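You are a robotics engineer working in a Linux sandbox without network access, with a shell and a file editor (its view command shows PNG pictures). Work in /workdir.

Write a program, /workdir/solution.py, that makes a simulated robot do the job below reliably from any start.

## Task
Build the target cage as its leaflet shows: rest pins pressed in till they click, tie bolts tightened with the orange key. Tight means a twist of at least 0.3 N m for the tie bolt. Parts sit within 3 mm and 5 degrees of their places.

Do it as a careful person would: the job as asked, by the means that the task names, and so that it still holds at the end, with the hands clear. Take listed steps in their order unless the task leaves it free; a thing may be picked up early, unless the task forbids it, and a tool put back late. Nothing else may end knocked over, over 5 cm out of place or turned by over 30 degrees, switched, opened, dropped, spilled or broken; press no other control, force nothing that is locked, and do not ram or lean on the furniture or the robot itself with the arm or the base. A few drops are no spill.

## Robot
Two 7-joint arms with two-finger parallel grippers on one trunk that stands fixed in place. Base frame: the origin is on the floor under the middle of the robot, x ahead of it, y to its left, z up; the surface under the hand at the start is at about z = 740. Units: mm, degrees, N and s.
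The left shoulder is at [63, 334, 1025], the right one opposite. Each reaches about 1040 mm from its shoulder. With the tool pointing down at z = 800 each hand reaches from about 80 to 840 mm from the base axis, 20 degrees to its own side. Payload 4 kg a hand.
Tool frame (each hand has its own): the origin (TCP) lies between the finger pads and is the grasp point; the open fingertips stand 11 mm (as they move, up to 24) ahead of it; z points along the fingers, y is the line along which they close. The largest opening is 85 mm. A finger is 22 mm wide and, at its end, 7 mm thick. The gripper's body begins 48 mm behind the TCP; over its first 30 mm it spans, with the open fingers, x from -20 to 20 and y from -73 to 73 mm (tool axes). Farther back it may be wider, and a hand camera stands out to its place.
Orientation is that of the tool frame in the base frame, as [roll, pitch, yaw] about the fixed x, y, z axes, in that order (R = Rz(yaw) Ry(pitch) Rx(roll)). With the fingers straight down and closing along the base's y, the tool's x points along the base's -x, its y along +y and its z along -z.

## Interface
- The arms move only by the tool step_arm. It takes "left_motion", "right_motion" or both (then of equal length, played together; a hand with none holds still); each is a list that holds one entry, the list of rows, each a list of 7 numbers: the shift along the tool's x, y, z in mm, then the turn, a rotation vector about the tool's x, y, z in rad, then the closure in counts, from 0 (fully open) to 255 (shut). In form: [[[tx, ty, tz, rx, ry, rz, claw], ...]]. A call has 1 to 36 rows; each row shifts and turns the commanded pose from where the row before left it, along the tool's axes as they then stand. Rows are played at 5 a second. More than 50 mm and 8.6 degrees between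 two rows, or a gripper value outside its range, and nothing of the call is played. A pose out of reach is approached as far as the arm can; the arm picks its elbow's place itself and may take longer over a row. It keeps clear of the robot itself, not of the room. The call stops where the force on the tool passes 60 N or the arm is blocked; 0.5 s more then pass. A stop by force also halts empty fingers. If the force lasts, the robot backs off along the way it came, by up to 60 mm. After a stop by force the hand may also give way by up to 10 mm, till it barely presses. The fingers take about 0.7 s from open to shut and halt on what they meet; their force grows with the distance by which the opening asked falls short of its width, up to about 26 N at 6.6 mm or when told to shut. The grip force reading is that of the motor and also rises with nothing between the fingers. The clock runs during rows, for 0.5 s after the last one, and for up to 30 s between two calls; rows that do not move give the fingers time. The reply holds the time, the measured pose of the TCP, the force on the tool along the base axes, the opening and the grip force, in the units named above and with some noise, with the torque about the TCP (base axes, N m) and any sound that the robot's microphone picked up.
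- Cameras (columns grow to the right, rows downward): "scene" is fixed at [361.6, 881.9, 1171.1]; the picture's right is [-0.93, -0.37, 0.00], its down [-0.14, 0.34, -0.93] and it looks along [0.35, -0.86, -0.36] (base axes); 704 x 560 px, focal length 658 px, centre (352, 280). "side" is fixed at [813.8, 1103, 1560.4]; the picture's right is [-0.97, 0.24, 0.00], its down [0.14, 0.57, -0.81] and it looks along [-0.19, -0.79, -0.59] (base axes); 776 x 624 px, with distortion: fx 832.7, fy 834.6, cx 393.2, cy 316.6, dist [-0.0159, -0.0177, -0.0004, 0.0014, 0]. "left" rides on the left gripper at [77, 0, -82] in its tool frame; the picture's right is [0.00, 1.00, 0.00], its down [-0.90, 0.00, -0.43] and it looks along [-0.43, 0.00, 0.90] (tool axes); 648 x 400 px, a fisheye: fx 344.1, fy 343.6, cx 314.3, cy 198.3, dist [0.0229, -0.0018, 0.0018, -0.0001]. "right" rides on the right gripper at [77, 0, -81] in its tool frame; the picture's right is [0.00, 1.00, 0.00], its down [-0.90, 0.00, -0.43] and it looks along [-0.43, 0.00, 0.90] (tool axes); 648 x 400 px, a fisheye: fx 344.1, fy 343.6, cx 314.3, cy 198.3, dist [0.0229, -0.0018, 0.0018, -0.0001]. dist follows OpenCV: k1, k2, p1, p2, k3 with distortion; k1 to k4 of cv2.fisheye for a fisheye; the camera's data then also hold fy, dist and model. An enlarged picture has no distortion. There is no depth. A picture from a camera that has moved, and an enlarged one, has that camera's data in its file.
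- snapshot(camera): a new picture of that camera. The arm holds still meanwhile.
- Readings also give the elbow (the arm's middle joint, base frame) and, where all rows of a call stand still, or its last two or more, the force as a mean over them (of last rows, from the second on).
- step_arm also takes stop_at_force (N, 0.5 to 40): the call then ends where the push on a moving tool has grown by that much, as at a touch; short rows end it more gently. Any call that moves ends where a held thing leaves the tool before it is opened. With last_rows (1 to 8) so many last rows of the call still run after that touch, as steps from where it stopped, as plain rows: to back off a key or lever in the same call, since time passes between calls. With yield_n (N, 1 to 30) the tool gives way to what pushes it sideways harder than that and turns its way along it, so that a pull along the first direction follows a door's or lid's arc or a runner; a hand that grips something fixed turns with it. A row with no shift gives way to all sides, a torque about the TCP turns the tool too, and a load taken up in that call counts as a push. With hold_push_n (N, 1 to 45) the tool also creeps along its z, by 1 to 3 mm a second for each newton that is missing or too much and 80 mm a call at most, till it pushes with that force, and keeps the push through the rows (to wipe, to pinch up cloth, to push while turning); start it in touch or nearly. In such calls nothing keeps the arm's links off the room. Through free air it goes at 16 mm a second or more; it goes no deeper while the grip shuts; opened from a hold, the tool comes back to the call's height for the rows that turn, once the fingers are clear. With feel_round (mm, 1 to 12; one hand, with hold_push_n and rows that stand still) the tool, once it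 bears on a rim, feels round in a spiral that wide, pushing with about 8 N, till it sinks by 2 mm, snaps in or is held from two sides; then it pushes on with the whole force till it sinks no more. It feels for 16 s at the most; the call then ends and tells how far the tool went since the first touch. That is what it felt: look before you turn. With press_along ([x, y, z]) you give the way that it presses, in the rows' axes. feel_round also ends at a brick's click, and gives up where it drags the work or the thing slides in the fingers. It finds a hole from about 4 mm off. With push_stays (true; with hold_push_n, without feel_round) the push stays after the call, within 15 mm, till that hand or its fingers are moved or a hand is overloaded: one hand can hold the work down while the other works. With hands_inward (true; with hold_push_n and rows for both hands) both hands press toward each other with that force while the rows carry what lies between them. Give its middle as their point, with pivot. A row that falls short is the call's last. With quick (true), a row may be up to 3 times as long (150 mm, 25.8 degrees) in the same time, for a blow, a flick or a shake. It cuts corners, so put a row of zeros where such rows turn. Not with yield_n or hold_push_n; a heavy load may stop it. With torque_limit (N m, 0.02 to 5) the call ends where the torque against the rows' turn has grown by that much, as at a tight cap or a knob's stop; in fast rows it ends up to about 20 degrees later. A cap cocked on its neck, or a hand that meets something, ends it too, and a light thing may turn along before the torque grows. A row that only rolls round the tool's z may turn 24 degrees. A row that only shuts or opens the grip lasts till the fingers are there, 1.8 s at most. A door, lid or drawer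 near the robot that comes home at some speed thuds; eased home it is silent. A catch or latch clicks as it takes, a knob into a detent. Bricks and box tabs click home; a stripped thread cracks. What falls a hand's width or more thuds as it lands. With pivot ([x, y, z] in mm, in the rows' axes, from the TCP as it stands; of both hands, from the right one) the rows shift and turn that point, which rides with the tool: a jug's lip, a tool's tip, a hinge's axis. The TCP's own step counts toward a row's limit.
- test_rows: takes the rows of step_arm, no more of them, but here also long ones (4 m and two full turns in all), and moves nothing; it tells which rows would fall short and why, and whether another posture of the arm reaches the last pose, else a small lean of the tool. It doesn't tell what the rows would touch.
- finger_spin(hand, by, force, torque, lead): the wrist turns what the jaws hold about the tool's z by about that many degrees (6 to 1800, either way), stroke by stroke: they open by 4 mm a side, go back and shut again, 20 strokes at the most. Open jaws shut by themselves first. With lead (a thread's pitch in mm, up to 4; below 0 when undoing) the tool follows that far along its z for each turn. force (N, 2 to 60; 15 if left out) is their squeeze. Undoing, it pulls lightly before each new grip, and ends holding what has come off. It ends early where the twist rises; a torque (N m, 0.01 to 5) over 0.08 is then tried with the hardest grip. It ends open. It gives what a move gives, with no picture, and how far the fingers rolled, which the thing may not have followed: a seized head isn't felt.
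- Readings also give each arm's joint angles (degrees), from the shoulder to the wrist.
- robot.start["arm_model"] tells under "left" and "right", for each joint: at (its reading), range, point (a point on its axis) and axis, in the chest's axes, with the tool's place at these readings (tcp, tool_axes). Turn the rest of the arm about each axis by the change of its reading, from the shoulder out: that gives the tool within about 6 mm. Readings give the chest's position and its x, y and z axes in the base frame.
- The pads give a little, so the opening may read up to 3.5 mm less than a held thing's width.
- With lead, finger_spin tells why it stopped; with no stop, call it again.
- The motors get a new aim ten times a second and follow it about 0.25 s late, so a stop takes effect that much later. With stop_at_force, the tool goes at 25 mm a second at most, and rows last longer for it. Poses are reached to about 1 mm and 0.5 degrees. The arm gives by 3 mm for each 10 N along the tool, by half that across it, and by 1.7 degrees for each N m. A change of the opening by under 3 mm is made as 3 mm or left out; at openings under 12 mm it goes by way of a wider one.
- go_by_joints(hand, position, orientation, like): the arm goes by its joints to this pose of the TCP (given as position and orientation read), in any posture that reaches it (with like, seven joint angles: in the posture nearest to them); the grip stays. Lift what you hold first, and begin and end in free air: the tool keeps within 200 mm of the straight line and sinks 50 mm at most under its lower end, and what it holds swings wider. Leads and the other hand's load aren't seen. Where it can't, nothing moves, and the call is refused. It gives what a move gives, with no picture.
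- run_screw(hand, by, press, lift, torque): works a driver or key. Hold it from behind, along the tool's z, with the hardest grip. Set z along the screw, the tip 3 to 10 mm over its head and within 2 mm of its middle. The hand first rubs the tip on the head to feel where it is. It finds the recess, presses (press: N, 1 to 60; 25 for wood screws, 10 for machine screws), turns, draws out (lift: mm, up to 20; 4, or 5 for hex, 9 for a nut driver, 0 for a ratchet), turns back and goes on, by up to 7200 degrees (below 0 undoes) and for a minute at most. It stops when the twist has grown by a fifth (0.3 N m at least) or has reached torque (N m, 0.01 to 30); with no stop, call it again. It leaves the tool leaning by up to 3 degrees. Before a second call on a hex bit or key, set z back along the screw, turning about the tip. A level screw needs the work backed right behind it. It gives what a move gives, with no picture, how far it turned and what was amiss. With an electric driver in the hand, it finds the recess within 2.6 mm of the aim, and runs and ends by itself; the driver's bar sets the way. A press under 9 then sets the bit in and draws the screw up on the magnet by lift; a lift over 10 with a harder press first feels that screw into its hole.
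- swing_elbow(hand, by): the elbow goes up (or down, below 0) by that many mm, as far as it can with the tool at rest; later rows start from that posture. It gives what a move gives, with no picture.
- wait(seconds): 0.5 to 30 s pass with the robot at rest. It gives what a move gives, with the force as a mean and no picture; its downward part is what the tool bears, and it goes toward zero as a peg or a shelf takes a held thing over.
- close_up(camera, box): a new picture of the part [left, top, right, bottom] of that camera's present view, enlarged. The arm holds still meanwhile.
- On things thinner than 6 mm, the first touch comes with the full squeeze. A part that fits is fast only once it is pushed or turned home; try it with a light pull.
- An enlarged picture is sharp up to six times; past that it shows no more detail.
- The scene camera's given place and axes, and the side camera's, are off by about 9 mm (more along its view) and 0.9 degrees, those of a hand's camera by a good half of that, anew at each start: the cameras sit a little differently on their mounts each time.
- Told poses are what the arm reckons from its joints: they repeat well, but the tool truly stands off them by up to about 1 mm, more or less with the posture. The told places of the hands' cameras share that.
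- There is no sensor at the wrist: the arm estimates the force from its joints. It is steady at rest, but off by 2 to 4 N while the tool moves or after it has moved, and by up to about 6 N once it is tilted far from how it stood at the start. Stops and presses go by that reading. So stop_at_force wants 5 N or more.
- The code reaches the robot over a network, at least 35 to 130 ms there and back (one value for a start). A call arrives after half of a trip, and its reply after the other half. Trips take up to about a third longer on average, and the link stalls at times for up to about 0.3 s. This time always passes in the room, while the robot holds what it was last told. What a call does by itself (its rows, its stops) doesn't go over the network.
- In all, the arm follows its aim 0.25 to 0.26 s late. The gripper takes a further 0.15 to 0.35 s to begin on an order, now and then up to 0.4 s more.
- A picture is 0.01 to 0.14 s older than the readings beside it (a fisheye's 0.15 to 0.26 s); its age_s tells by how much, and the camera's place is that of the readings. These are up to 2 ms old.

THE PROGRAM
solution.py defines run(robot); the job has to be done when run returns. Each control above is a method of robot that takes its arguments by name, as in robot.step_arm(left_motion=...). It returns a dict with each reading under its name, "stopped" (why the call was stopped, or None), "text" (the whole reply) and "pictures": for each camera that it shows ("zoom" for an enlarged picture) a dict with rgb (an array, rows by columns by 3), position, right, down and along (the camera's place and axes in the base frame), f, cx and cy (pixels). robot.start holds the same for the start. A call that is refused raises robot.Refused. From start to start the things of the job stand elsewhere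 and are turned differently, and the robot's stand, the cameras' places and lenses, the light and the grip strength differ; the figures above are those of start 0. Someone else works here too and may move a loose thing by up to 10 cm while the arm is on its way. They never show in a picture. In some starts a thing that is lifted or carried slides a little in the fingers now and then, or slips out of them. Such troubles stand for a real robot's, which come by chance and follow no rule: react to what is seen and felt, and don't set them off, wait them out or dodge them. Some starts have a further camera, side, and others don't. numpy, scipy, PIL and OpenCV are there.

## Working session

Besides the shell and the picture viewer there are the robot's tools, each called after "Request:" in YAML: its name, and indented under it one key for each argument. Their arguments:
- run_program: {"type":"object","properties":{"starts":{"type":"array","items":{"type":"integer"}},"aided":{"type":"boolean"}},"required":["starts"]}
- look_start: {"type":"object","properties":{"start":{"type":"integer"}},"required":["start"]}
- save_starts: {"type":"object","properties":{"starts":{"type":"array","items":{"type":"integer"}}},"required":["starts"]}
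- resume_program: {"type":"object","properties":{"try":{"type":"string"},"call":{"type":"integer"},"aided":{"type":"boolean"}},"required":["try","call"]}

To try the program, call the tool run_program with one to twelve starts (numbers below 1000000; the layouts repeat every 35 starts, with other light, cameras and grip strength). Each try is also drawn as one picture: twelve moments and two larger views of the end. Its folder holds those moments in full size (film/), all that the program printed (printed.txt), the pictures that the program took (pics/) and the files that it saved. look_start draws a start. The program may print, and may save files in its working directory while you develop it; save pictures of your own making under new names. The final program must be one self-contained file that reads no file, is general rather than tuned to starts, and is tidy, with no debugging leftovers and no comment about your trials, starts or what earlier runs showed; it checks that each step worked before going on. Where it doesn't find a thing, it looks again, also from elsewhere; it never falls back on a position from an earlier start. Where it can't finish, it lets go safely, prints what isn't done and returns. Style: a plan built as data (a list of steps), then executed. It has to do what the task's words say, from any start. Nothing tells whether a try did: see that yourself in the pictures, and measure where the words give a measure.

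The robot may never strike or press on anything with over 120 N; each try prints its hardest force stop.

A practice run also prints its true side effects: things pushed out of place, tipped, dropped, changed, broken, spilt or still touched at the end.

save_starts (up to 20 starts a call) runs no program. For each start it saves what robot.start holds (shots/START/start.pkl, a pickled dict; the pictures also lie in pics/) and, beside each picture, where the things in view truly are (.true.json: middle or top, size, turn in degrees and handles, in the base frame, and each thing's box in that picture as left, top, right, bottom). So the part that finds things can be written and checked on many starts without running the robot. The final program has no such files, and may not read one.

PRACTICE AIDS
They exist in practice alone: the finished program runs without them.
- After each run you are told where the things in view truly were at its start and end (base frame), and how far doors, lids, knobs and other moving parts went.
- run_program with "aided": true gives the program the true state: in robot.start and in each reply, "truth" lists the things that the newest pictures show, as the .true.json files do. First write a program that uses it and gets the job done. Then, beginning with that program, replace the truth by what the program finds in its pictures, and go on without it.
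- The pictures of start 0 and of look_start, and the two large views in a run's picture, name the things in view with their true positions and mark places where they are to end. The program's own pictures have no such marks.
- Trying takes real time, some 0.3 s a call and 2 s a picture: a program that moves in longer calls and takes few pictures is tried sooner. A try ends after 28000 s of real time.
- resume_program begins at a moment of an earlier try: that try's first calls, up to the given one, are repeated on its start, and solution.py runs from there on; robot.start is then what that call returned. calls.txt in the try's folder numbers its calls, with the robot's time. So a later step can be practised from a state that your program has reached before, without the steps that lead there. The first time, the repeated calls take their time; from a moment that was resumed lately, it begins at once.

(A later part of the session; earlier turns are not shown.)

Request:
run_program:
  starts: [4,8,10,11,13,14,16,19,21,22,23,26]
  aided: true

```text
start 4: the program ran to its end; ended at 1760 s after 992 calls; force stops 0; side effects: none; picture: runs/024_start4/film.png
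truly, at the start (base frame, mm): cage base plate middle [676.0, -50.0, 747.0], turned -95.0 degrees; hexagon post middle [492.0, 171.0, 770.0], turned 47.0 degrees; hexagon post middle [721.0, 95.0, 770.0], turned -109.0 degrees; hexagon post middle [766.0, 97.0, 770.0], turned -9.0 degrees; hexagon post middle [794.0, 259.0, 770.0], turned -67.0 degrees; hexagon post middle [612.0, 100.0, 770.0], turned -77.0 degrees; hexagon post middle [470.0, 103.0, 770.0], turned 118.0 degrees; hexagon post middle [465.0, 243.0, 770.0], turned 104.0 degrees; hexagon post middle [442.0, 40.0, 770.0], turned 89.0 degrees; long cage bar middle [449.0, -84.0, 748.0], turned -79.0 degrees; short cage bar middle [580.0, -121.0, 748.0], turned -85.0 degrees; long cage bar middle [528.0, -17.0, 748.0], turned -94.0 degrees; short cage bar middle [583.0, 21.0, 748.0], turned -91.0 degrees; tie bolt middle [614.0, -235.0, 814.0], turned -95.0 degrees; tie bolt middle [609.0, -298.0, 814.0], turned -95.0 degrees; tie bolt middle [674.0, -239.0, 814.0], turned -95.0 degrees
truly, at the end (base frame, mm): cage base plate middle [536.0, -81.0, 747.0], turned -95.0 degrees; hexagon post middle [579.0, -4.0, 837.0], turned 23.0 degrees; hexagon post middle [507.0, 2.0, 837.0], turned -92.0 degrees; hexagon post middle [492.0, -157.0, 837.0], turned 23.0 degrees; hexagon post middle [564.0, -163.0, 837.0], turned -95.0 degrees; hexagon post middle [579.0, -4.0, 776.0], turned -95.0 degrees; hexagon post middle [564.0, -164.0, 776.0], turned 144.0 degrees; hexagon post middle [492.0, -157.0, 776.0], turned 24.0 degrees; hexagon post middle [507.0, 2.0, 776.0], turned 22.0 degrees; long cage bar middle [572.0, -84.0, 807.0], turned -95.0 degrees; short cage bar middle [543.0, -1.0, 868.0], turned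 -5.0 degrees; long cage bar middle [499.0, -78.0, 807.0], turned -95.0 degrees; short cage bar middle [528.0, -160.0, 868.0], turned -5.0 degrees; tie bolt middle [579.0, -5.0, 815.0], turned -86.0 degrees; tie bolt middle [492.0, -157.0, 815.0], turned -28.0 degrees; tie bolt middle [507.0, 2.0, 815.0], turned -22.0 degrees
leaflet step 2: the rest pin at 34, -12 on the plate: the rest pin does not go into its place
put the key back: the key does not go into its place
put the key back: there is no way to bring the key to the rack
put the key back: there is no way to bring the key to the rack
put the key back: there is no way to bring the key to the rack
put the key back: there is no way to bring the key to the rack
[4302| 102|t1760|c992|v265] GIVE UP put the key back fails again and again
[4302| 102|t1760|c992|v265] end

start 8: the program ran to its end; ended at 1581 s after 818 calls; force stops 0; side effects: none; picture: runs/024_start8/film.png
truly, at the start (base frame, mm): cage base plate middle [701.0, -18.0, 747.0], turned -87.0 degrees; hexagon post middle [544.0, 297.0, 770.0], turned -48.0 degrees; hexagon post middle [492.0, 64.0, 770.0], turned 43.0 degrees; hexagon post middle [649.0, 290.0, 770.0], turned -23.0 degrees; hexagon post middle [464.0, 281.0, 770.0], turned 84.0 degrees; hexagon post middle [807.0, 279.0, 770.0], turned 73.0 degrees; hexagon post middle [709.0, 300.0, 770.0], turned 178.0 degrees; hexagon post middle [698.0, 138.0, 770.0], turned -71.0 degrees; hexagon post middle [753.0, 135.0, 770.0], turned -118.0 degrees; long cage bar middle [428.0, -8.0, 748.0], turned 99.0 degrees; short cage bar middle [441.0, -202.0, 748.0], turned -104.0 degrees; long cage bar middle [585.0, 19.0, 748.0], turned -104.0 degrees; short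 cage bar middle [444.0, 163.0, 748.0], turned -43.0 degrees; tie bolt middle [669.0, -165.0, 814.0], turned -90.0 degrees; tie bolt middle [670.0, -229.0, 814.0], turned -90.0 degrees; tie bolt middle [729.0, -165.0, 814.0], turned -90.0 degrees
truly, at the end (base frame, mm): cage base plate middle [691.0, -13.0, 747.0], turned -87.0 degrees; hexagon post middle [723.0, 69.0, 776.0], turned -87.0 degrees; hexagon post middle [723.0, 69.0, 837.0], turned 33.0 degrees; hexagon post middle [731.0, -91.0, 776.0], turned -87.0 degrees; hexagon post middle [651.0, 65.0, 837.0], turned 157.0 degrees; hexagon post middle [659.0, -95.0, 837.0], turned 40.0 degrees; hexagon post middle [650.0, 65.0, 776.0], turned 138.0 degrees; hexagon post middle [731.0, -91.0, 837.0], turned -26.0 degrees; hexagon post middle [658.0, -95.0, 776.0], turned -72.0 degrees; long cage bar middle [727.0, -11.0, 807.0], turned 93.0 degrees; short cage bar middle [687.0, 67.0, 868.0], turned 3.0 degrees; long cage bar middle [655.0, -15.0, 807.0], turned -87.0 degrees; short cage bar middle [695.0, -93.0, 868.0], turned 3.0 degrees; tie bolt middle [659.0, -95.0, 815.0], turned -67.0 degrees; tie bolt middle [651.0, 65.0, 815.0], turned -27.0 degrees; tie bolt middle [731.0, -91.0, 815.0], turned -109.0 degrees
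leaflet step 4: the long bar at 0, 36 on the plate: the long bar is not where it was
leaflet step 5: the post at -80, -36 on the plate: the left arm did not get through: stopped in row 4 (left hand): the held thing left the tool; the commanded pose is now the measured one
leaflet step 5: the post at -80, -36 on the plate: the left arm did not get through: stopped in row 5 (left hand): the held thing left the tool; the commanded pose is now the measured one
leaflet step 6: the short bar at 80, 0 on the plate: the right arm did not get through: stopped in row 4 (right hand): the held thing left the tool; the commanded pose is now the measured one
[4124|  78|t1581|c818|v201] end

start 10: the program ran to its end; ended at 847 s after 637 calls; force stops 0; side effects: none; picture: runs/024_start10/film.png
truly, at the start (base frame, mm): cage base plate middle [701.0, 122.0, 747.0], turned 178.0 degrees; hexagon post middle [526.0, 285.0, 770.0], turned -32.0 degrees; hexagon post middle [582.0, 352.0, 770.0], turned -98.0 degrees; hexagon post middle [538.0, 342.0, 770.0], turned 132.0 degrees; hexagon post middle [463.0, 104.0, 770.0], turned 173.0 degrees; hexagon post middle [838.0, 339.0, 770.0], turned 46.0 degrees; hexagon post middle [669.0, 210.0, 770.0], turned -27.0 degrees; hexagon post middle [691.0, 348.0, 770.0], turned -62.0 degrees; hexagon post middle [779.0, 206.0, 770.0], turned 95.0 degrees; long cage bar middle [511.0, 69.0, 748.0], turned -86.0 degrees; short cage bar middle [707.0, -9.0, 748.0], turned -63.0 degrees; long cage bar middle [568.0, 70.0, 748.0], turned -90.0 degrees; short cage bar middle [514.0, 212.0, 748.0], turned 151.0 degrees; tie bolt middle [698.0, -147.0, 814.0], turned -93.0 degrees; tie bolt middle [695.0, -210.0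, 814.0], turned -93.0 degrees; tie bolt middle [758.0, -150.0, 814.0], turned -93.0 degrees
truly, at the end (base frame, mm): cage base plate middle [701.0, 122.0, 747.0], turned 178.0 degrees; hexagon post middle [622.0, 160.0, 776.0], turned -61.0 degrees; hexagon post middle [620.0, 88.0, 776.0], turned 179.0 degrees; hexagon post middle [621.0, 88.0, 837.0], turned 59.0 degrees; hexagon post middle [623.0, 160.0, 837.0], turned 178.0 degrees; hexagon post middle [781.0, 84.0, 837.0], turned 59.0 degrees; hexagon post middle [780.0, 84.0, 776.0], turned -60.0 degrees; hexagon post middle [783.0, 155.0, 837.0], turned -122.0 degrees; hexagon post middle [782.0, 156.0, 776.0], turned 59.0 degrees; long cage bar middle [701.0, 86.0, 807.0], turned -2.0 degrees; short cage bar middle [642.0, 283.0, 762.0], turned -30.0 degrees; long cage bar middle [703.0, 158.0, 807.0], turned -2.0 degrees; short cage bar middle [502.0, 203.0, 748.0], turned 104.0 degrees; tie bolt middle [698.0, -147.0, 814.0], turned -93.0 degrees; tie bolt middle [695.0, -210.0, 814.0], turned -93.0 degrees; tie bolt middle [758.0, -150.0, 814.0], turned -93.0 degrees
leaflet step 6: the short bar at -80, 0 on the plate: there is no way to bring a short bar to its seat
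leaflet step 6: the short bar at -80, 0 on the plate: there is no way to bring a short bar to its seat
leaflet step 6: the short bar at -80, 0 on the plate: there is no way to bring a short bar to its seat
leaflet step 6: the short bar at -80, 0 on the plate: there is no way to bring a short bar to its seat
leaflet step 6: the short bar at -80, 0 on the plate: there is no way to bring a short bar to its seat
[1841|  93|t846|c637|v160] GIVE UP leaflet step 6: the short bar at -80, 0 on the plate fails again and again
[1841|  93|t846|c637|v160] end

start 11: the program ran to its end; ended at 1201 s after 855 calls; force stops 0; side effects: tc bolt3 is still touched; picture: runs/024_start11/film.png
truly, at the start (base frame, mm): cage base plate middle [670.0, -46.0, 747.0], turned -91.0 degrees; hexagon post middle [467.0, 211.0, 770.0], turned 78.0 degrees; hexagon post middle [484.0, 122.0, 770.0], turned 87.0 degrees; hexagon post middle [793.0, 258.0, 770.0], turned 105.0 degrees; hexagon post middle [613.0, 97.0, 770.0], turned -110.0 degrees; hexagon post middle [437.0, 117.0, 770.0], turned -124.0 degrees; hexagon post middle [550.0, 204.0, 776.0], turned 132.0 degrees; hexagon post middle [788.0, 190.0, 751.0], turned -100.0 degrees; hexagon post middle [826.0, 207.0, 770.0], turned -27.0 degrees; long cage bar middle [435.0, -43.0, 748.0], turned -90.0 degrees; short cage bar middle [559.0, -91.0, 748.0], turned -89.0 degrees; long cage bar middle [496.0, -17.0, 748.0], turned -100.0 degrees; short cage bar middle [564.0, 25.0, 748.0], turned -90.0 degrees; tie bolt middle [613.0, -213.0, 814.0], turned -85.0 degrees; tie bolt middle [618.0, -277.0, 814.0], turned -85.0 degrees; tie bolt middle [672.0, -208.0, 814.0], turned -85.0 degrees
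truly, at the end (base frame, mm): cage base plate middle [672.0, -47.0, 747.0], turned -89.0 degrees; hexagon post middle [710.0, -126.0, 837.0], turned 29.0 degrees; hexagon post middle [638.0, -128.0, 776.0], turned 31.0 degrees; hexagon post middle [634.0, 32.0, 776.0], turned 151.0 degrees; hexagon post middle [638.0, -127.0, 837.0], turned 158.0 degrees; hexagon post middle [706.0, 33.0, 837.0], turned -88.0 degrees; hexagon post middle [706.0, 33.0, 776.0], turned 152.0 degrees; hexagon post middle [710.0, -126.0, 776.0], turned 31.0 degrees; hexagon post middle [635.0, 32.0, 837.0], turned 31.0 degrees; long cage bar middle [708.0, -46.0, 807.0], turned -89.0 degrees; short cage bar middle [670.0, 32.0, 868.0], turned 1.0 degrees; long cage bar middle [636.0, -48.0, 807.0], turned -89.0 degrees; short cage bar middle [674.0, -127.0, 868.0], turned 1.0 degrees; tie bolt middle [611.0, -215.0, 815.0], turned -77.0 degrees; tie bolt middle [706.0, 33.0, 819.0], turned 3.0 degrees; tie bolt middle [710.0, -126.0, 819.0], turned -18.0 degrees
leaflet step 2: the rest pin at 34, -12 on the plate: the rest pin does not go into its place
leaflet step 2: the rest pin at -34, -12 on the plate: the rest pin does not go into its place
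leaflet step 4: the long bar at 0, 36 on the plate: the long bar is not where it was
leaflet step 4: the long bar at 0, 36 on the plate: the right arm did not get through: stopped in row 4 (right hand): the held thing left the tool; the commanded pose is now the measured one
leaflet step 5: the post at 80, 36 on the plate: the right arm did not get through: stopped in row 4 (right hand): the held thing left the tool; the commanded pose is now the measured one
leaflet step 7: the tie bolt at 80, -36 on the plate: the tie bolt does not come away: stopped in row 6 (right hand): the held thing left the tool; the commanded pose is now the measured one
leaflet step 7: the tie bolt at 80, -36 on the plate: the tie bolt does not go into its place
[3009| 103|t1201|c855|v219] GIVE UP dev stop
[3009| 103|t1201|c855|v219] end

start 13: the program ran to its end; ended at 1613 s after 780 calls; force stops 0; side effects: none; picture: runs/024_start13/film.png
truly, at the start (base frame, mm): cage base plate middle [701.0, 65.0, 747.0], turned 92.0 degrees; hexagon post middle [700.0, 197.0, 770.0], turned -4.0 degrees; hexagon post middle [446.0, 300.0, 770.0], turned 13.0 degrees; hexagon post middle [834.0, 347.0, 770.0], turned -156.0 degrees; hexagon post middle [518.0, 189.0, 770.0], turned 176.0 degrees; hexagon post middle [703.0, 351.0, 770.0], turned -175.0 degrees; hexagon post middle [493.0, 339.0, 770.0], turned 174.0 degrees; hexagon post middle [847.0, 297.0, 770.0], turned -14.0 degrees; hexagon post middle [628.0, 345.0, 770.0], turned 179.0 degrees; long cage bar middle [439.0, 149.0, 748.0], turned 82.0 degrees; short cage bar middle [573.0, 13.0, 748.0], turned -75.0 degrees; long cage bar middle [507.0, 66.0, 748.0], turned -94.0 degrees; short cage bar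 middle [574.0, 138.0, 748.0], turned -90.0 degrees; tie bolt middle [676.0, -104.0, 814.0], turned -86.0 degrees; tie bolt middle [680.0, -167.0, 814.0], turned -86.0 degrees; tie bolt middle [735.0, -100.0, 814.0], turned -86.0 degrees
truly, at the end (base frame, mm): cage base plate middle [469.0, 45.0, 747.0], turned 92.0 degrees; hexagon post middle [503.0, 126.0, 776.0], turned -29.0 degrees; hexagon post middle [431.0, 124.0, 837.0], turned -30.0 degrees; hexagon post middle [503.0, 126.0, 837.0], turned -148.0 degrees; hexagon post middle [431.0, 124.0, 776.0], turned -152.0 degrees; hexagon post middle [435.0, -36.0, 776.0], turned -44.0 degrees; hexagon post middle [435.0, -36.0, 837.0], turned -26.0 degrees; hexagon post middle [507.0, -34.0, 837.0], turned -29.0 degrees; hexagon post middle [508.0, -34.0, 776.0], turned 92.0 degrees; long cage bar middle [505.0, 46.0, 807.0], turned 92.0 degrees; short cage bar middle [467.0, 125.0, 868.0], turned 2.0 degrees; long cage bar middle [432.0, 44.0, 807.0], turned -88.0 degrees; short cage bar middle [471.0, -34.0, 868.0], turned 2.0 degrees; tie bolt middle [431.0, 124.0, 815.0], turned -99.0 degrees; tie bolt middle [503.0, 126.0, 815.0], turned -60.0 degrees; tie bolt middle [507.0, -34.0, 815.0], turned -112.0 degrees
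leaflet step 3: the post at -80, -36 on the plate: the left arm did not get through: stopped in row 10 (left hand): the held thing left the tool; the commanded pose is now the measured one
leaflet step 5: the post at 80, -36 on the plate: the left arm did not get through: stopped in row 6 (left hand): the held thing left the tool; the commanded pose is now the measured one
tighten the tie bolt at -80, 36: the key does not find the bolt's recess
tighten the tie bolt at -80, 36: the key is not where it was
tighten the tie bolt at -80, 36: there is no way to bring the key to the rack
tighten the tie bolt at -80, 36: there is no way to bring the key to the rack
tighten the tie bolt at -80, 36: there is no way to bring the key to the rack
[4314| 123|t1613|c780|v198] GIVE UP dev stop
[4314| 123|t1613|c780|v198] end

start 14: the program ran to its end; ended at 1620 s after 897 calls; force stops 0; side effects: none; picture: runs/024_start14/film.png
truly, at the start (base frame, mm): cage base plate middle [638.0, 84.0, 747.0], turned -94.0 degrees; hexagon post middle [417.0, 332.0, 770.0], turned 130.0 degrees; hexagon post middle [445.0, 210.0, 770.0], turned -3.0 degrees; hexagon post middle [578.0, 344.0, 770.0], turned 72.0 degrees; hexagon post middle [386.0, 245.0, 770.0], turned 144.0 degrees; hexagon post middle [441.0, 264.0, 770.0], turned -6.0 degrees; hexagon post middle [392.0, 181.0, 770.0], turned 176.0 degrees; hexagon post middle [501.0, 348.0, 770.0], turned 141.0 degrees; hexagon post middle [761.0, 338.0, 751.0], turned 82.0 degrees; long cage bar middle [407.0, 57.0, 748.0], turned 84.0 degrees; short cage bar middle [531.0, 22.0, 748.0], turned 105.0 degrees; long cage bar middle [463.0, 63.0, 748.0], turned -94.0 degrees; short cage bar middle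 [526.0, 138.0, 748.0], turned -90.0 degrees; tie bolt middle [644.0, -79.0, 814.0], turned -91.0 degrees; tie bolt middle [643.0, -143.0, 814.0], turned -91.0 degrees; tie bolt middle [704.0, -80.0, 814.0], turned -91.0 degrees
truly, at the end (base frame, mm): cage base plate middle [554.0, 92.0, 747.0], turned -94.0 degrees; hexagon post middle [585.0, 10.0, 837.0], turned 28.0 degrees; hexagon post middle [523.0, 174.0, 776.0], turned 26.0 degrees; hexagon post middle [585.0, 10.0, 776.0], turned 86.0 degrees; hexagon post middle [512.0, 15.0, 837.0], turned -96.0 degrees; hexagon post middle [595.0, 170.0, 776.0], turned -94.0 degrees; hexagon post middle [523.0, 174.0, 837.0], turned 146.0 degrees; hexagon post middle [595.0, 170.0, 837.0], turned 146.0 degrees; hexagon post middle [512.0, 15.0, 776.0], turned 141.0 degrees; long cage bar middle [590.0, 90.0, 807.0], turned 86.0 degrees; short cage bar middle [548.0, 12.0, 868.0], turned 176.0 degrees; long cage bar middle [517.0, 94.0, 807.0], turned -94.0 degrees; short cage bar middle [559.0, 172.0, 868.0], turned -4.0 degrees; tie bolt middle [584.0, 10.0, 815.0], turned -111.0 degrees; tie bolt middle [595.0, 170.0, 815.0], turned -94.0 degrees; tie bolt middle [523.0, 174.0, 815.0], turned -135.0 degrees
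leaflet step 3: the post at -80, -36 on the plate: the post can't be brought to its place as it sits in the fingers
leaflet step 5: the post at -80, 36 on the plate: the left arm did not get through: stopped in row 8 (left hand): the held thing left the tool; the commanded pose is now the measured one
leaflet step 6: the short bar at 80, 0 on the plate: the left arm did not get through: stopped in row 7 (left hand): the held thing left the tool; the commanded pose is now the measured one
tighten the tie bolt at 80, -36: the key does not go into its place
tighten the tie bolt at 80, -36: there is no way to bring the key to the rack
tighten the tie bolt at 80, -36: there is no way to bring the key to the rack
tighten the tie bolt at 80, -36: there is no way to bring the key to the rack
[4011| 117|t1620|c897|v232] GIVE UP dev stop
[4011| 117|t1620|c897|v232] end

start 16: the program ran to its end; ended at 77 s after 51 calls; force stops 0; side effects: none; picture: runs/024_start16/film.png
truly, at the start (base frame, mm): cage base plate middle [583.0, -88.0, 747.0], turned -90.0 degrees; hexagon post middle [368.0, 72.0, 770.0], turned 74.0 degrees; hexagon post middle [668.0, 130.0, 770.0], turned 154.0 degrees; hexagon post middle [559.0, 200.0, 770.0], turned -77.0 degrees; hexagon post middle [321.0, 87.0, 770.0], turned 24.0 degrees; hexagon post middle [567.0, 154.0, 776.0], turned -90.0 degrees; hexagon post middle [663.0, 45.0, 770.0], turned 157.0 degrees; hexagon post middle [723.0, 202.0, 770.0], turned 58.0 degrees; hexagon post middle [357.0, 149.0, 770.0], turned -155.0 degrees; long cage bar middle [353.0, -79.0, 748.0], turned -104.0 degrees; short cage bar middle [485.0, -158.0, 748.0], turned -84.0 degrees; long cage bar middle [433.0, -54.0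, 748.0], turned -90.0 degrees; short cage bar middle [476.0, -41.0, 748.0], turned -91.0 degrees; tie bolt middle [533.0, -256.0, 814.0], turned -90.0 degrees; tie bolt middle [532.0, -320.0, 814.0], turned -90.0 degrees; tie bolt middle [593.0, -256.0, 814.0], turned -90.0 degrees
truly, at the end (base frame, mm): cage base plate middle [583.0, -88.0, 747.0], turned -90.0 degrees; hexagon post middle [368.0, 72.0, 770.0], turned 74.0 degrees; hexagon post middle [668.0, 130.0, 770.0], turned 154.0 degrees; hexagon post middle [559.0, 200.0, 770.0], turned -77.0 degrees; hexagon post middle [321.0, 87.0, 770.0], turned 24.0 degrees; hexagon post middle [567.0, 154.0, 776.0], turned -90.0 degrees; hexagon post middle [663.0, 45.0, 770.0], turned 157.0 degrees; hexagon post middle [723.0, 202.0, 770.0], turned 58.0 degrees; hexagon post middle [357.0, 149.0, 770.0], turned -155.0 degrees; long cage bar middle [353.0, -79.0, 748.0], turned -104.0 degrees; short cage bar middle [485.0, -158.0, 748.0], turned -84.0 degrees; long cage bar middle [433.0, -54.0, 748.0], turned -90.0 degrees; short cage bar middle [476.0, -41.0, 748.0], turned -91.0 degrees; tie bolt middle [533.0, -256.0, 814.0], turned -90.0 degrees; tie bolt middle [532.0, -320.0, 814.0], turned -90.0 degrees; tie bolt middle [593.0, -256.0, 814.0], turned -90.0 degrees
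[ 158|   6|t77|c51|v13] GIVE UP the left arm did not get through: it fell short
[ 158|   6|t77|c51|v13] end

start 19: the program ran to its end; ended at 1563 s after 828 calls; force stops 0; side effects: none; picture: runs/024_start19/film.png
truly, at the start (base frame, mm): cage base plate middle [649.0, 1.0, 747.0], turned -90.0 degrees; hexagon post middle [391.0, 283.0, 770.0], turned -171.0 degrees; hexagon post middle [430.0, 177.0, 770.0], turned -19.0 degrees; hexagon post middle [635.0, 137.0, 770.0], turned -115.0 degrees; hexagon post middle [550.0, 299.0, 770.0], turned -27.0 degrees; hexagon post middle [498.0, 295.0, 770.0], turned 147.0 degrees; hexagon post middle [420.0, 236.0, 770.0], turned -17.0 degrees; hexagon post middle [393.0, 94.0, 770.0], turned 33.0 degrees; hexagon post middle [716.0, 168.0, 770.0], turned -70.0 degrees; long cage bar middle [384.0, -47.0, 748.0], turned -102.0 degrees; short cage bar middle [534.0, -58.0, 748.0], turned -87.0 degrees; long cage bar middle [475.0, 16.0, 748.0], turned -92.0 degrees; short cage bar middle [533.0, 83.0, 748.0], turned -81.0 degrees; tie bolt middle [609.0, -184.0, 814.0], turned -97.0 degrees; tie bolt middle [602.0, -248.0, 814.0], turned -97.0 degrees; tie bolt middle [669.0, -191.0, 814.0], turned -97.0 degrees
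truly, at the end (base frame, mm): cage base plate middle [522.0, -27.0, 747.0], turned -92.0 degrees; hexagon post middle [483.0, -106.0, 837.0], turned 148.0 degrees; hexagon post middle [483.0, -106.0, 776.0], turned 28.0 degrees; hexagon post middle [561.0, 52.0, 837.0], turned -91.0 degrees; hexagon post middle [561.0, 52.0, 776.0], turned -91.0 degrees; hexagon post middle [489.0, 54.0, 776.0], turned 149.0 degrees; hexagon post middle [555.0, -108.0, 837.0], turned 28.0 degrees; hexagon post middle [489.0, 54.0, 837.0], turned 149.0 degrees; hexagon post middle [555.0, -108.0, 776.0], turned -91.0 degrees; long cage bar middle [558.0, -28.0, 807.0], turned -92.0 degrees; short cage bar middle [519.0, -107.0, 868.0], turned -2.0 degrees; long cage bar middle [485.0, -26.0, 807.0], turned -92.0 degrees; short cage bar middle [525.0, 53.0, 868.0], turned -2.0 degrees; tie bolt middle [561.0, 51.0, 815.0], turned -64.0 degrees; tie bolt middle [483.0, -106.0, 815.0], turned -150.0 degrees; tie bolt middle [489.0, 54.0, 815.0], turned -149.0 degrees
put the key back: the key does not go into its place
put the key back: there is no way to bring the key to the rack
put the key back: there is no way to bring the key to the rack
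put the key back: there is no way to bring the key to the rack
put the key back: there is no way to bring the key to the rack
[4140| 118|t1563|c828|v217] GIVE UP put the key back fails again and again
[4140| 118|t1563|c828|v217] end

start 21: the program ran to its end; ended at 786 s after 525 calls; force stops 0; side effects: none; picture: runs/024_start21/film.png
truly, at the start (base frame, mm): cage base plate middle [646.0, -29.0, 747.0], turned -88.0 degrees; hexagon post middle [421.0, 193.0, 770.0], turned -40.0 degrees; hexagon post middle [412.0, 142.0, 770.0], turned -142.0 degrees; hexagon post middle [573.0, 237.0, 770.0], turned 104.0 degrees; hexagon post middle [502.0, 87.0, 751.0], turned -5.0 degrees; hexagon post middle [713.0, 185.0, 770.0], turned -100.0 degrees; hexagon post middle [445.0, 238.0, 770.0], turned -171.0 degrees; hexagon post middle [766.0, 282.0, 770.0], turned 113.0 degrees; hexagon post middle [598.0, 106.0, 770.0], turned 66.0 degrees; long cage bar middle [413.0, -25.0, 748.0], turned -86.0 degrees; short cage bar middle [458.0, -163.0, 748.0], turned 176.0 degrees; long cage bar middle [468.0, -30.0, 748.0], turned -90.0 degrees; short cage bar middle [535.0, 13.0, 748.0], turned -64.0 degrees; tie bolt middle [628.0, -224.0, 814.0], turned -89.0 degrees; tie bolt middle [629.0, -288.0, 814.0], turned -89.0 degrees; tie bolt middle [688.0, -223.0, 814.0], turned -89.0 degrees
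truly, at the end (base frame, mm): cage base plate middle [646.0, -29.0, 747.0], turned -88.0 degrees; hexagon post middle [680.0, 51.0, 837.0], turned -88.0 degrees; hexagon post middle [613.0, -111.0, 776.0], turned 153.0 degrees; hexagon post middle [650.0, 258.0, 751.0], turned -120.0 degrees; hexagon post middle [613.0, -111.0, 837.0], turned 32.0 degrees; hexagon post middle [685.0, -108.0, 776.0], turned -88.0 degrees; hexagon post middle [685.0, -108.0, 837.0], turned 152.0 degrees; hexagon post middle [608.0, 49.0, 776.0], turned 152.0 degrees; hexagon post middle [679.0, 52.0, 776.0], turned 32.0 degrees; long cage bar middle [682.0, -29.0, 807.0], turned -88.0 degrees; short cage bar middle [458.0, -163.0, 748.0], turned 176.0 degrees; long cage bar middle [610.0, -31.0, 807.0], turned -88.0 degrees; short cage bar middle [466.0, -9.0, 748.0], turned 0.0 degrees; tie bolt middle [628.0, -224.0, 814.0], turned -89.0 degrees; tie bolt middle [629.0, -288.0, 814.0], turned -89.0 degrees; tie bolt middle [688.0, -223.0, 814.0], turned -89.0 degrees
leaflet step 2: the rest pin at -34, -12 on the plate: the left arm did not get through: stopped in row 11 (left hand): the held thing left the tool; the commanded pose is now the measured one
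leaflet step 3: the post at 80, -36 on the plate: the left arm did not get through: stopped in row 5 (left hand): the held thing left the tool; the commanded pose is now the measured one
leaflet step 5: the post at -80, -36 on the plate: there is no way to bring a post to its seat
leaflet step 5: the post at -80, -36 on the plate: there is no way to bring a post to its seat
leaflet step 5: the post at -80, -36 on the plate: there is no way to bring a post to its seat
leaflet step 5: the post at -80, -36 on the plate: there is no way to bring a post to its seat
leaflet step 5: the post at -80, -36 on the plate: there is no way to bring a post to its seat
[1666|  95|t786|c525|v130] GIVE UP dev stop
[1666|  95|t786|c525|v130] end

start 22: the program ran to its end; ended at 1741 s after 1020 calls; force stops 0; side effects: none; picture: runs/024_start22/film.png
truly, at the start (base frame, mm): cage base plate middle [680.0, -98.0, 747.0], turned -87.0 degrees; hexagon post middle [462.0, 25.0, 770.0], turned -161.0 degrees; hexagon post middle [454.0, 148.0, 770.0], turned 119.0 degrees; hexagon post middle [511.0, 80.0, 770.0], turned -123.0 degrees; hexagon post middle [437.0, 94.0, 770.0], turned 121.0 degrees; hexagon post middle [803.0, 203.0, 770.0], turned -142.0 degrees; hexagon post middle [768.0, -151.0, 770.0], turned -102.0 degrees; hexagon post middle [651.0, 40.0, 770.0], turned 57.0 degrees; hexagon post middle [731.0, 38.0, 770.0], turned -32.0 degrees; long cage bar middle [441.0, -110.0, 748.0], turned -107.0 degrees; short cage bar middle [589.0, -140.0, 748.0], turned -92.0 degrees; long cage bar middle [517.0, -84.0, 748.0], turned -89.0 degrees; short cage bar middle [587.0, 4.0, 748.0], turned -92.0 degrees; tie bolt middle [589.0, -251.0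, 814.0], turned -91.0 degrees; tie bolt middle [588.0, -315.0, 814.0], turned -91.0 degrees; tie bolt middle [649.0, -252.0, 814.0], turned -91.0 degrees
truly, at the end (base frame, mm): cage base plate middle [568.0, -93.0, 747.0], turned -87.0 degrees; hexagon post middle [535.0, -174.0, 837.0], turned 147.0 degrees; hexagon post middle [608.0, -171.0, 776.0], turned 152.0 degrees; hexagon post middle [608.0, -171.0, 837.0], turned -87.0 degrees; hexagon post middle [535.0, -174.0, 776.0], turned 163.0 degrees; hexagon post middle [528.0, -14.0, 837.0], turned 154.0 degrees; hexagon post middle [601.0, -11.0, 776.0], turned -88.0 degrees; hexagon post middle [601.0, -11.0, 837.0], turned 30.0 degrees; hexagon post middle [528.0, -14.0, 776.0], turned -78.0 degrees; long cage bar middle [605.0, -91.0, 807.0], turned -87.0 degrees; short cage bar middle [572.0, -172.0, 868.0], turned 3.0 degrees; long cage bar middle [531.0, -94.0, 807.0], turned -87.0 degrees; short cage bar middle [564.0, -13.0, 868.0], turned 2.0 degrees; tie bolt middle [601.0, -11.0, 818.0], turned 60.0 degrees; tie bolt middle [608.0, -171.0, 815.0], turned -159.0 degrees; tie bolt middle [536.0, -174.0, 819.0], turned -132.0 degrees
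leaflet step 2: the rest pin at 34, -12 on the plate: the rest pin has left the fingers
leaflet step 7: the tie bolt at 80, -36 on the plate: the tie bolt does not go into its place
leaflet step 7: the tie bolt at 80, -36 on the plate: the right arm did not get through: stopped in row 5 (right hand): the held thing left the tool; the commanded pose is now the measured one
tighten the tie bolt at -80, 36: the key does not find the bolt's recess
tighten the tie bolt at -80, 36: there is no way to bring the key to the rack
tighten the tie bolt at -80, 36: there is no way to bring the key to the rack
tighten the tie bolt at -80, 36: there is no way to bring the key to the rack
[4196| 127|t1741|c1020|v251] GIVE UP dev stop
[4196| 127|t1741|c1020|v251] end

start 23: the program ran to its end; ended at 1504 s after 786 calls; force stops 0; side effects: none; picture: runs/024_start23/film.png
truly, at the start (base frame, mm): cage base plate middle [667.0, -30.0, 747.0], turned -95.0 degrees; hexagon post middle [398.0, 100.0, 770.0], turned 83.0 degrees; hexagon post middle [502.0, 240.0, 770.0], turned 10.0 degrees; hexagon post middle [445.0, 226.0, 770.0], turned -97.0 degrees; hexagon post middle [563.0, 95.0, 770.0], turned 1.0 degrees; hexagon post middle [375.0, 222.0, 770.0], turned 85.0 degrees; hexagon post middle [612.0, 246.0, 770.0], turned -153.0 degrees; hexagon post middle [393.0, 149.0, 770.0], turned -136.0 degrees; hexagon post middle [445.0, 109.0, 770.0], turned -101.0 degrees; long cage bar middle [410.0, -45.0, 748.0], turned 89.0 degrees; short cage bar middle [546.0, -91.0, 748.0], turned -99.0 degrees; long cage bar middle [474.0, -22.0, 748.0], turned -87.0 degrees; short cage bar middle [526.0, 38.0, 748.0], turned -90.0 degrees; tie bolt middle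 [581.0, -236.0, 814.0], turned -87.0 degrees; tie bolt middle [584.0, -300.0, 814.0], turned -87.0 degrees; tie bolt middle [641.0, -234.0, 814.0], turned -87.0 degrees
truly, at the end (base frame, mm): cage base plate middle [546.0, -73.0, 747.0], turned -95.0 degrees; hexagon post middle [502.0, -150.0, 776.0], turned 134.0 degrees; hexagon post middle [502.0, -150.0, 837.0], turned -95.0 degrees; hexagon post middle [589.0, 4.0, 837.0], turned -94.0 degrees; hexagon post middle [589.0, 4.0, 776.0], turned 25.0 degrees; hexagon post middle [575.0, -156.0, 837.0], turned 26.0 degrees; hexagon post middle [575.0, -156.0, 776.0], turned 145.0 degrees; hexagon post middle [516.0, 10.0, 837.0], turned 145.0 degrees; hexagon post middle [516.0, 10.0, 776.0], turned -92.0 degrees; long cage bar middle [582.0, -76.0, 807.0], turned 85.0 degrees; short cage bar middle [552.0, 7.0, 868.0], turned 175.0 degrees; long cage bar middle [509.0, -70.0, 807.0], turned -95.0 degrees; short cage bar middle [539.0, -152.0, 868.0], turned 176.0 degrees; tie bolt middle [517.0, 10.0, 819.0], turned -8.0 degrees; tie bolt middle [575.0, -156.0, 816.0], turned 13.0 degrees; tie bolt middle [588.0, 3.0, 815.0], turned -28.0 degrees
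leaflet step 4: the long bar at 0, -36 on the plate: the right arm did not get through: stopped in row 4 (right hand): the held thing left the tool; the commanded pose is now the measured one
leaflet step 5: the post at -80, -36 on the plate: the right arm did not get through: stopped in row 10 (right hand): the held thing left the tool; the commanded pose is now the measured one
tighten the tie bolt at 80, 36: the key does not find the bolt's recess
tighten the tie bolt at 80, 36: there is no way to bring the key to the rack
tighten the tie bolt at 80, 36: there is no way to bring the key to the rack
tighten the tie bolt at 80, 36: there is no way to bring the key to the rack
tighten the tie bolt at 80, 36: there is no way to bring the key to the rack
[3870|  97|t1504|c786|v195] GIVE UP dev stop
[3870|  97|t1504|c786|v195] end

start 26: the program ran to its end; ended at 1251 s after 821 calls; force stops 0; side effects: none; picture: runs/024_start26/film.png
truly, at the start (base frame, mm): cage base plate middle [718.0, 42.0, 747.0], turned -86.0 degrees; hexagon post middle [510.0, 201.0, 770.0], turned -173.0 degrees; hexagon post middle [480.0, -95.0, 770.0], turned 146.0 degrees; hexagon post middle [746.0, 174.0, 770.0], turned 3.0 degrees; hexagon post middle [810.0, 106.0, 770.0], turned 6.0 degrees; hexagon post middle [536.0, 346.0, 770.0], turned -103.0 degrees; hexagon post middle [687.0, 205.0, 770.0], turned -2.0 degrees; hexagon post middle [655.0, 205.0, 751.0], turned -179.0 degrees; hexagon post middle [547.0, 287.0, 770.0], turned 64.0 degrees; long cage bar middle [516.0, 65.0, 748.0], turned -83.0 degrees; short cage bar middle [623.0, 11.0, 748.0], turned -86.0 degrees; long cage bar middle [574.0, 89.0, 748.0], turned -87.0 degrees; short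 cage bar middle [626.0, 137.0, 748.0], turned -90.0 degrees; tie bolt middle [692.0, -127.0, 814.0], turned -87.0 degrees; tie bolt middle [695.0, -191.0, 814.0], turned -87.0 degrees; tie bolt middle [752.0, -125.0, 814.0], turned -87.0 degrees
truly, at the end (base frame, mm): cage base plate middle [540.0, 20.0, 747.0], turned -56.0 degrees; hexagon post middle [465.0, 67.0, 838.0], turned -174.0 degrees; hexagon post middle [525.0, 107.0, 837.0], turned -177.0 degrees; hexagon post middle [615.0, -26.0, 776.0], turned 64.0 degrees; hexagon post middle [465.0, 67.0, 777.0], turned 66.0 degrees; hexagon post middle [554.0, -66.0, 837.0], turned -53.0 degrees; hexagon post middle [554.0, -66.0, 776.0], turned 58.0 degrees; hexagon post middle [615.0, -26.0, 837.0], turned -175.0 degrees; hexagon post middle [526.0, 107.0, 776.0], turned 64.0 degrees; long cage bar middle [570.0, 41.0, 807.0], turned -56.0 degrees; short cage bar middle [495.0, 86.0, 868.0], turned 33.0 degrees; long cage bar middle [509.0, 0.0, 807.0], turned -56.0 degrees; short cage bar middle [584.0, -45.0, 868.0], turned 34.0 degrees; tie bolt middle [465.0, 67.0, 819.0], turned -35.0 degrees; tie bolt middle [525.0, 107.0, 819.0], turned -29.0 degrees; tie bolt middle [555.0, -66.0, 819.0], turned -42.0 degrees
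tighten the tie bolt at -80, 36: the key does not go into its place
tighten the tie bolt at -80, 36: there is no way to bring the key to the rack
tighten the tie bolt at -80, 36: there is no way to bring the key to the rack
tighten the tie bolt at -80, 36: there is no way to bring the key to the rack
tighten the tie bolt at -80, 36: there is no way to bring the key to the rack
[2942| 201|t1251|c821|v211] GIVE UP tighten the tie bolt at -80, 36 fails again and again
[2942| 201|t1251|c821|v211] end
```

```bash
cd /workdir; cat dev/lg.sh dev/scr.sh; for s in 4 19; do echo == $s; awk '/STEP put the key back/{f=1} f' runs/024_start$s/log.txt | cut -c1-230 | head -42; done
```

```text
#!/bin/bash
# lg.sh RUN from to  (robot seconds)
cut -c1-230 runs/$1/log.txt | grep -v test_rows | sed 's/^\[ *[0-9]*| *[0-9]*|/[/; s/, / /g; s/leaflet step //' | awk -v a=${2:-0} -v b=${3:-99999} '{t=substr($1,3)+0; if(t>=a&&t<=b)print}'
#!/bin/bash
# tightening part of a log, compact
python3 - "$@" <<'P'
import sys,re
run=sys.argv[1]; a=float(sys.argv[2]) if len(sys.argv)>2 else 0; b=float(sys.argv[3]) if len(sys.argv)>3 else 1e9
on=False; rolls=[]
for l in open(f'/workdir/runs/{run}/log.txt'):
    m=re.match(r'\[ *\d+\| *\d+\|t(\d+)\|c(\d+)\|v(-?\d+)\] (.*)',l)
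    if not m: continue
    t,c,v,s=m.groups()
    on=on or 'STEP tighten' in s
    if not on or not a<=int(t)<=b or 'test_rows' in s or s=='CK' or s.startswith('idle') or s.startswith('  ! run_screw'): continue
    if s.startswith('roll'):
        p=s.replace('[',' ').replace(']',' ').replace(',',' ').split(); rolls.append(f'{p[1]}/{p[2]}'); last=s; continue
    if rolls: print('   rolls',' '.join(rolls),'|',last[:90]); rolls=[]
    if s.startswith('screw'):
        d=dict(x.split(': ',1) for x in s[6:].split(' | ') if ': ' in x); h='left' if float(d['left_finger_force'])>5 else 'right'
        s='screw '+' '.join(d.get(k,'') for k in ('turned','stopped',h+'_position',h+'_orientation',h+'_force',h+'_grip_width',h+'_finger_force'))+' j '+d[h+'_joint angles']
    print(f't{t} c{c} v{v}',s.replace(', ',' ')[:210])
P
== 4
[3954|  71|t1514|c800|v205] STEP put the key back
[3966|  72|t1523|c803|v206] load key 0.76 101 [0.0, 0.12, -0.16, -0.01, 0.35, -0.06]
[3969|  72|t1523|c804|v207] holder rack 0.95 436 463 [-0.81, 1.6, -0.26] -4.22 0.04
[3972|  73|t1528|c806|v207] lower 26.0 27.64 27.64 [0.26, 0.31] [-0.5, -1.6, 1.0] 
[3977|  73|t1530|c809|v208] load key 0.76 101 [-0.01, -0.07, 0.02, 0.21, 0.03, 0.15]
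[3979|  73|t1530|c810|v209] holder rack 0.98 445 462 [0.5, -0.26, -0.19] -4.25 0.04
[3983|  73|t1534|c812|v209] lower 26.0 27.56 27.56 [0.51, 0.38] [-0.4, -0.7, 0.4] 
[3988|  74|t1537|c815|v210] load key 0.76 101 [0.03, 0.07, -0.06, 0.13, 0.01, -0.03]
[3990|  74|t1537|c816|v211] holder rack 0.96 434 462 [-0.18, -0.14, -0.23] -4.28 0.05
[3993|  74|t1541|c818|v211] lower 26.0 27.15 27.15 [0.76, 0.83] [-0.2, 0.5, 1.0] 
[3998|  75|t1544|c821|v212] load key 0.76 103 [-0.01, 0.04, 0.01, -0.04, -0.07, -0.05]
[4000|  75|t1544|c822|v213] holder rack 0.96 435 462 [-0.13, 0.05, -0.18] -4.26 0.05
[4004|  75|t1548|c824|v213] lower 26.0 27.4 27.4 [1.22, -0.03] [-0.9, -1.1, 2.5] 
[4008|  76|t1550|c827|v214] load key 0.75 99 [0.0, -0.01, -0.01, -0.21, 0.04, 0.03]
[4011|  76|t1550|c828|v215] holder rack 0.96 440 465 [0.03, 0.22, -0.23] -4.26 0.04
[4014|  76|t1555|c830|v215] lower 26.0 27.65 27.65 [1.06, -0.24] [0.0, -0.4, 0.8] 
[4019|  77|t1557|c833|v216] load key 0.75 100 [-0.04, -0.05, 0.06, -0.05, -0.07, 0.07]
[4022|  77|t1557|c834|v217] holder rack 0.94 419 460 [0.17, -0.16, -0.21] -4.21 0.04
[4025|  77|t1562|c836|v217] lower 26.0 27.47 27.47 [0.15, 0.16] [-2.9, 0.3, 0.8] 
[4030|  78|t1564|c839|v218] load key 0.75 100 [0.0, 0.03, -0.02, 0.01, 0.01, -0.02]
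[4032|  78|t1564|c840|v219] holder rack 0.96 440 465 [-0.05, -0.24, -0.12] -4.25 0.04
[4035|  78|t1568|c842|v219] lower 26.0 27.41 27.41 [0.36, 0.25] [-1.2, -0.5, 3.0] 
[4041|  78|t1571|c845|v220] load key 0.75 99 [-0.01, -0.03, 0.03, -0.02, -0.0, 0.04]
[4043|  79|t1571|c846|v221] holder rack 0.93 412 460 [-0.08, 0.36, -0.2] -4.27 0.05
[4047|  79|t1575|c848|v221] lower 26.0 27.35 27.35 [0.03, 1.02] [-0.5, -1.2, 0.7] 
[4053|  79|t1578|c851|v222] load key 0.75 99 [-0.02, -0.01, 0.02, -0.02, -0.04, 0.02]
[4055|  79|t1578|c852|v223] holder rack 0.97 438 461 [0.26, -0.08, -0.19] -4.23 0.05
[4059|  80|t1582|c854|v223] lower 26.0 27.44 27.44 [0.86, -0.64] [-0.2, -0.7, 0.5] 
[4065|  80|t1584|c857|v224] load key 0.76 100 [0.03, 0.04, -0.04, 0.01, 0.04, -0.04]
[4067|  80|t1584|c858|v225] holder rack 0.95 429 462 [-0.02, 0.23, -0.22] -4.26 0.04
[4070|  80|t1588|c860|v225] lower 26.0 27.3 27.3 [0.68, 0.57] [-1.0, -0.1, 1.0] 
[4072|  80|t1590|c861|v225] TROUBLE the key does not go into its place
[4076|  81|t1591|c863|v226] load key 0.76 102 [-0.04, -0.03, 0.06, -0.01, -0.1, 0.03]
[4078|  81|t1591|c864|v227] holder rack 0.92 404 462 [-0.05, -0.27, -0.15] -4.29 0.05
[4081|  82|t1596|c866|v227] lower 26.0 27.27 27.27 [0.56, 0.34] [-0.3, 0.0, 0.3] 
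[4086|  82|t1598|c869|v228] load key 0.75 99 [0.03, 0.06, -0.05, 0.07, 0.02, -0.08]
[4088|  82|t1598|c870|v229] holder rack 0.97 439 462 [-0.13, 0.22, -0.2] -4.23 0.05
[4091|  82|t1602|c872|v229] lower 26.0 27.58 27.58 [0.45, 1.05] [-1.0, 0.6, 1.8] 
[4096|  83|t1605|c875|v230] load key 0.75 99 [0.04, 0.02, -0.05, 0.01, 0.08, -0.05]
[4098|  83|t1605|c876|v231] holder rack 0.97 443 465 [-0.17, -0.22, -0.19] -4.26 0.05
[4101|  83|t1609|c878|v231] lower 26.0 27.61 27.61 [1.36, -0.49] [0.9, 0.6, 1.2] 
[4106|  84|t1612|c881|v232] load key 0.76 101 [0.01, -0.03, -0.02, -0.03, 0.04, 0.05]
== 19
[3619|  59|t1273|c619|v153] STEP put the key back
[3627|  60|t1279|c622|v154] load key 0.74 90 [0.05, -0.18, -0.06, -0.12, 0.51, 0.34]
[3630|  60|t1279|c623|v155] holder rack 0.96 428 456 [-1.06, -0.08, 0.12] -6.7 0.02
[3634|  60|t1283|c625|v155] lower 26.0 27.4 27.4 [-0.3, -0.51] [-1.5, -1.3, 1.0] 
[3640|  60|t1285|c628|v156] load key 0.77 98 [0.05, 0.01, -0.01, -0.01, 0.46, 0.11]
[3643|  61|t1285|c629|v157] holder rack 0.93 412 457 [-0.11, 0.09, -0.03] -6.71 0.01
[3648|  61|t1289|c631|v157] lower 26.0 27.67 27.67 [0.39, -0.1] [-0.3, -1.5, 1.1] 
[3654|  61|t1292|c634|v158] load key 0.72 90 [0.01, -0.02, 0.01, -0.01, 0.26, 0.1]
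[3657|  61|t1292|c635|v159] holder rack 0.93 410 457 [-0.1, -0.07, 0.03] -6.7 0.01
[3662|  62|t1296|c637|v159] lower 26.0 27.3 27.3 [0.83, -0.05] [0.5, -0.6, 0.6] 
[3669|  62|t1298|c640|v160] load key 0.74 91 [0.0, -0.03, -0.0, -0.01, 0.05, 0.1]
[3672|  62|t1298|c641|v161] holder rack 0.95 426 458 [0.33, 0.04, -0.02] -6.63 0.01
[3677|  62|t1302|c643|v161] lower 26.0 27.75 27.75 [0.15, 1.49] [0.1, -0.7, 0.3] 
[3684|  63|t1305|c646|v162] load key 0.72 89 [0.03, -0.01, -0.04, 0.01, 0.14, 0.04]
[3687|  63|t1305|c647|v163] holder rack 0.92 404 459 [0.13, -0.19, 0.02] -6.77 0.02
[3692|  63|t1309|c649|v163] lower 26.0 27.56 27.56 [-0.61, -0.55] [-0.3, -0.8, -0.3] 
[3698|  64|t1311|c652|v164] load key 0.74 92 [0.02, -0.01, -0.02, 0.01, -0.01, 0.05]
[3701|  64|t1311|c653|v165] holder rack 0.94 418 458 [-0.04, 0.28, -0.06] -6.78 0.02
[3706|  64|t1315|c655|v165] lower 26.0 27.75 27.75 [-0.28, 0.09] [-1.0, -0.9, 0.8] 
[3712|  65|t1318|c658|v166] load key 0.73 92 [0.01, -0.0, -0.01, 0.01, 0.0, 0.02]
[3715|  65|t1318|c659|v167] holder rack 0.93 413 458 [-0.16, -0.03, -0.0] -6.79 0.02
[3720|  65|t1322|c661|v167] lower 26.0 27.61 27.61 [0.34, -0.45] [-0.5, -0.2, -0.1] 
[3726|  66|t1325|c664|v168] load key 0.73 91 [0.0, -0.0, -0.01, 0.02, 0.0, 0.02]
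[3729|  66|t1325|c665|v169] holder rack 0.95 423 459 [-0.09, -0.03, 0.05] -6.72 0.01
[3733|  66|t1328|c667|v169] lower 26.0 27.66 27.66 [0.01, -0.87] [0.3, -1.7, 0.2] 
[3740|  67|t1331|c670|v170] load key 0.73 89 [0.02, 0.0, -0.04, -0.01, 0.07, -0.0]
[3743|  67|t1331|c671|v171] holder rack 0.96 434 459 [0.24, -0.41, -0.04] -6.75 0.02
[3748|  67|t1335|c673|v171] lower 26.0 27.89 27.89 [0.37, -0.21] [-0.4, -0.9, 0.4] 
[3754|  68|t1338|c676|v172] load key 0.72 90 [0.0, -0.0, -0.0, 0.01, -0.01, 0.01]
[3757|  68|t1338|c677|v173] holder rack 0.96 432 458 [-0.2, 0.42, -0.04] -6.78 0.02
[3761|  68|t1342|c679|v173] lower 26.0 27.69 27.69 [-0.29, -0.45] [-0.1, -1.0, 0.7] 
[3764|  68|t1343|c680|v173] TROUBLE the key does not go into its place
[3769|  69|t1344|c682|v174] load key 0.72 89 [0.01, 0.0, -0.02, 0.0, 0.04, 0.0]
[3772|  69|t1344|c683|v175] holder rack 0.98 444 458 [0.14, -0.25, 0.06] -6.78 0.03
[3777|  69|t1348|c685|v175] lower 26.0 27.72 27.72 [0.21, 0.06] [-0.3, -1.2, 1.0] 
[3783|  70|t1351|c688|v176] load key 0.74 92 [-0.01, -0.0, 0.01, 0.01, -0.03, 0.0]
[3786|  70|t1351|c689|v177] holder rack 0.97 436 459 [-0.13, 0.31, -0.02] -6.67 0.01
[3791|  70|t1355|c691|v177] lower 26.0 27.58 27.58 [-0.18, 0.25] [-0.3, -1.1, 0.3] 
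[3797|  71|t1357|c694|v178] load key 0.74 92 [0.01, -0.0, -0.01, 0.0, 0.03, -0.0]
[3800|  71|t1357|c695|v179] holder rack 0.95 426 459 [-0.12, -0.25, 0.01] -6.69 0.02
[3805|  71|t1361|c697|v179] lower 26.0 27.76 27.76 [0.5, -0.09] [-1.3, -1.4, 2.5] 
[3811|  72|t1364|c700|v180] load key 0.75 94 [0.01, 0.0, -0.01, 0.0, 0.04, 0.0]
```

```bash
cd /workdir/dev; cat t12.py | head -40; python3 t12.py 024_start4 206,207,208 3 0.9; sed -n '/def key_shape/,/^def /p;/def rack_shape/,/^def /p' ../src/b_shapes.py; grep -n "KEY_LENGTH\|RACK_" ../src/b_shapes.py | head
```

```text
from rep import *
r=Run(sys.argv[1]); ks=[int(k) for k in sys.argv[2].split(',')]
r.show(ks,int(sys.argv[3]) if len(sys.argv)>3 else 2,float(sys.argv[4]) if len(sys.argv)>4 else 1,things=False)
def rack_shape():
    """Origin on the top face, at the key's hole."""
    outline = rectangle(125, 60, 6) + (35, 0)
    shape = Shape(4.0).loft([(-RACK_THICKNESS, outline), (0, outline)], EITHER, rims=(1,))
    for hole, radius in [((0, 0), 4.1), *((h, 4.9) for h in RACK_PINS), *((h, 4.75) for h in RACK_BOLTS)]:
        shape.mark((*hole, 0), UP, circle(radius, 16), DARK, group=MARKS)
    return shape.done()


def tray_shape():
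def key_shape():
    """Origin in the middle of the handle, x along it."""
    wide, narrow = rectangle(29.8, 7.85, 5), rectangle(27.05, 5.1, 2.3)
    shape = Shape().loft([(-10.5, narrow), (-7.2, wide), (7.2, wide), (10.5, narrow)], LIGHT, WARM, group=MARKS)
    return shape.lathe([(-KEY_LENGTH, 3.25), (-10.5, 3.25)], EITHER).done()


def finger_tip(opening):
105:PLATE_THICKNESS, STAND_THICKNESS, RACK_THICKNESS = 14.0, 14.0, 30.0
109:RACK_PINS = [(-70.0, -44.0), (-70.0, 0.0), (-70.0, 44.0)]
110:RACK_BOLTS = [(x, y) for x in (80.0, 140.0) for y in (-32.0, 32.0)]
111:RACK_DEPTH = 26.0
116:KEY_LENGTH = 85.5
142:    shape = Shape(4.0).loft([(-RACK_THICKNESS, outline), (0, outline)], EITHER, rims=(1,))
143:    for hole, radius in [((0, 0), 4.1), *((h, 4.9) for h in RACK_PINS), *((h, 4.75) for h in RACK_BOLTS)]:
219:    return shape.lathe([(-KEY_LENGTH, 3.25), (-10.5, 3.25)], EITHER).done()
```

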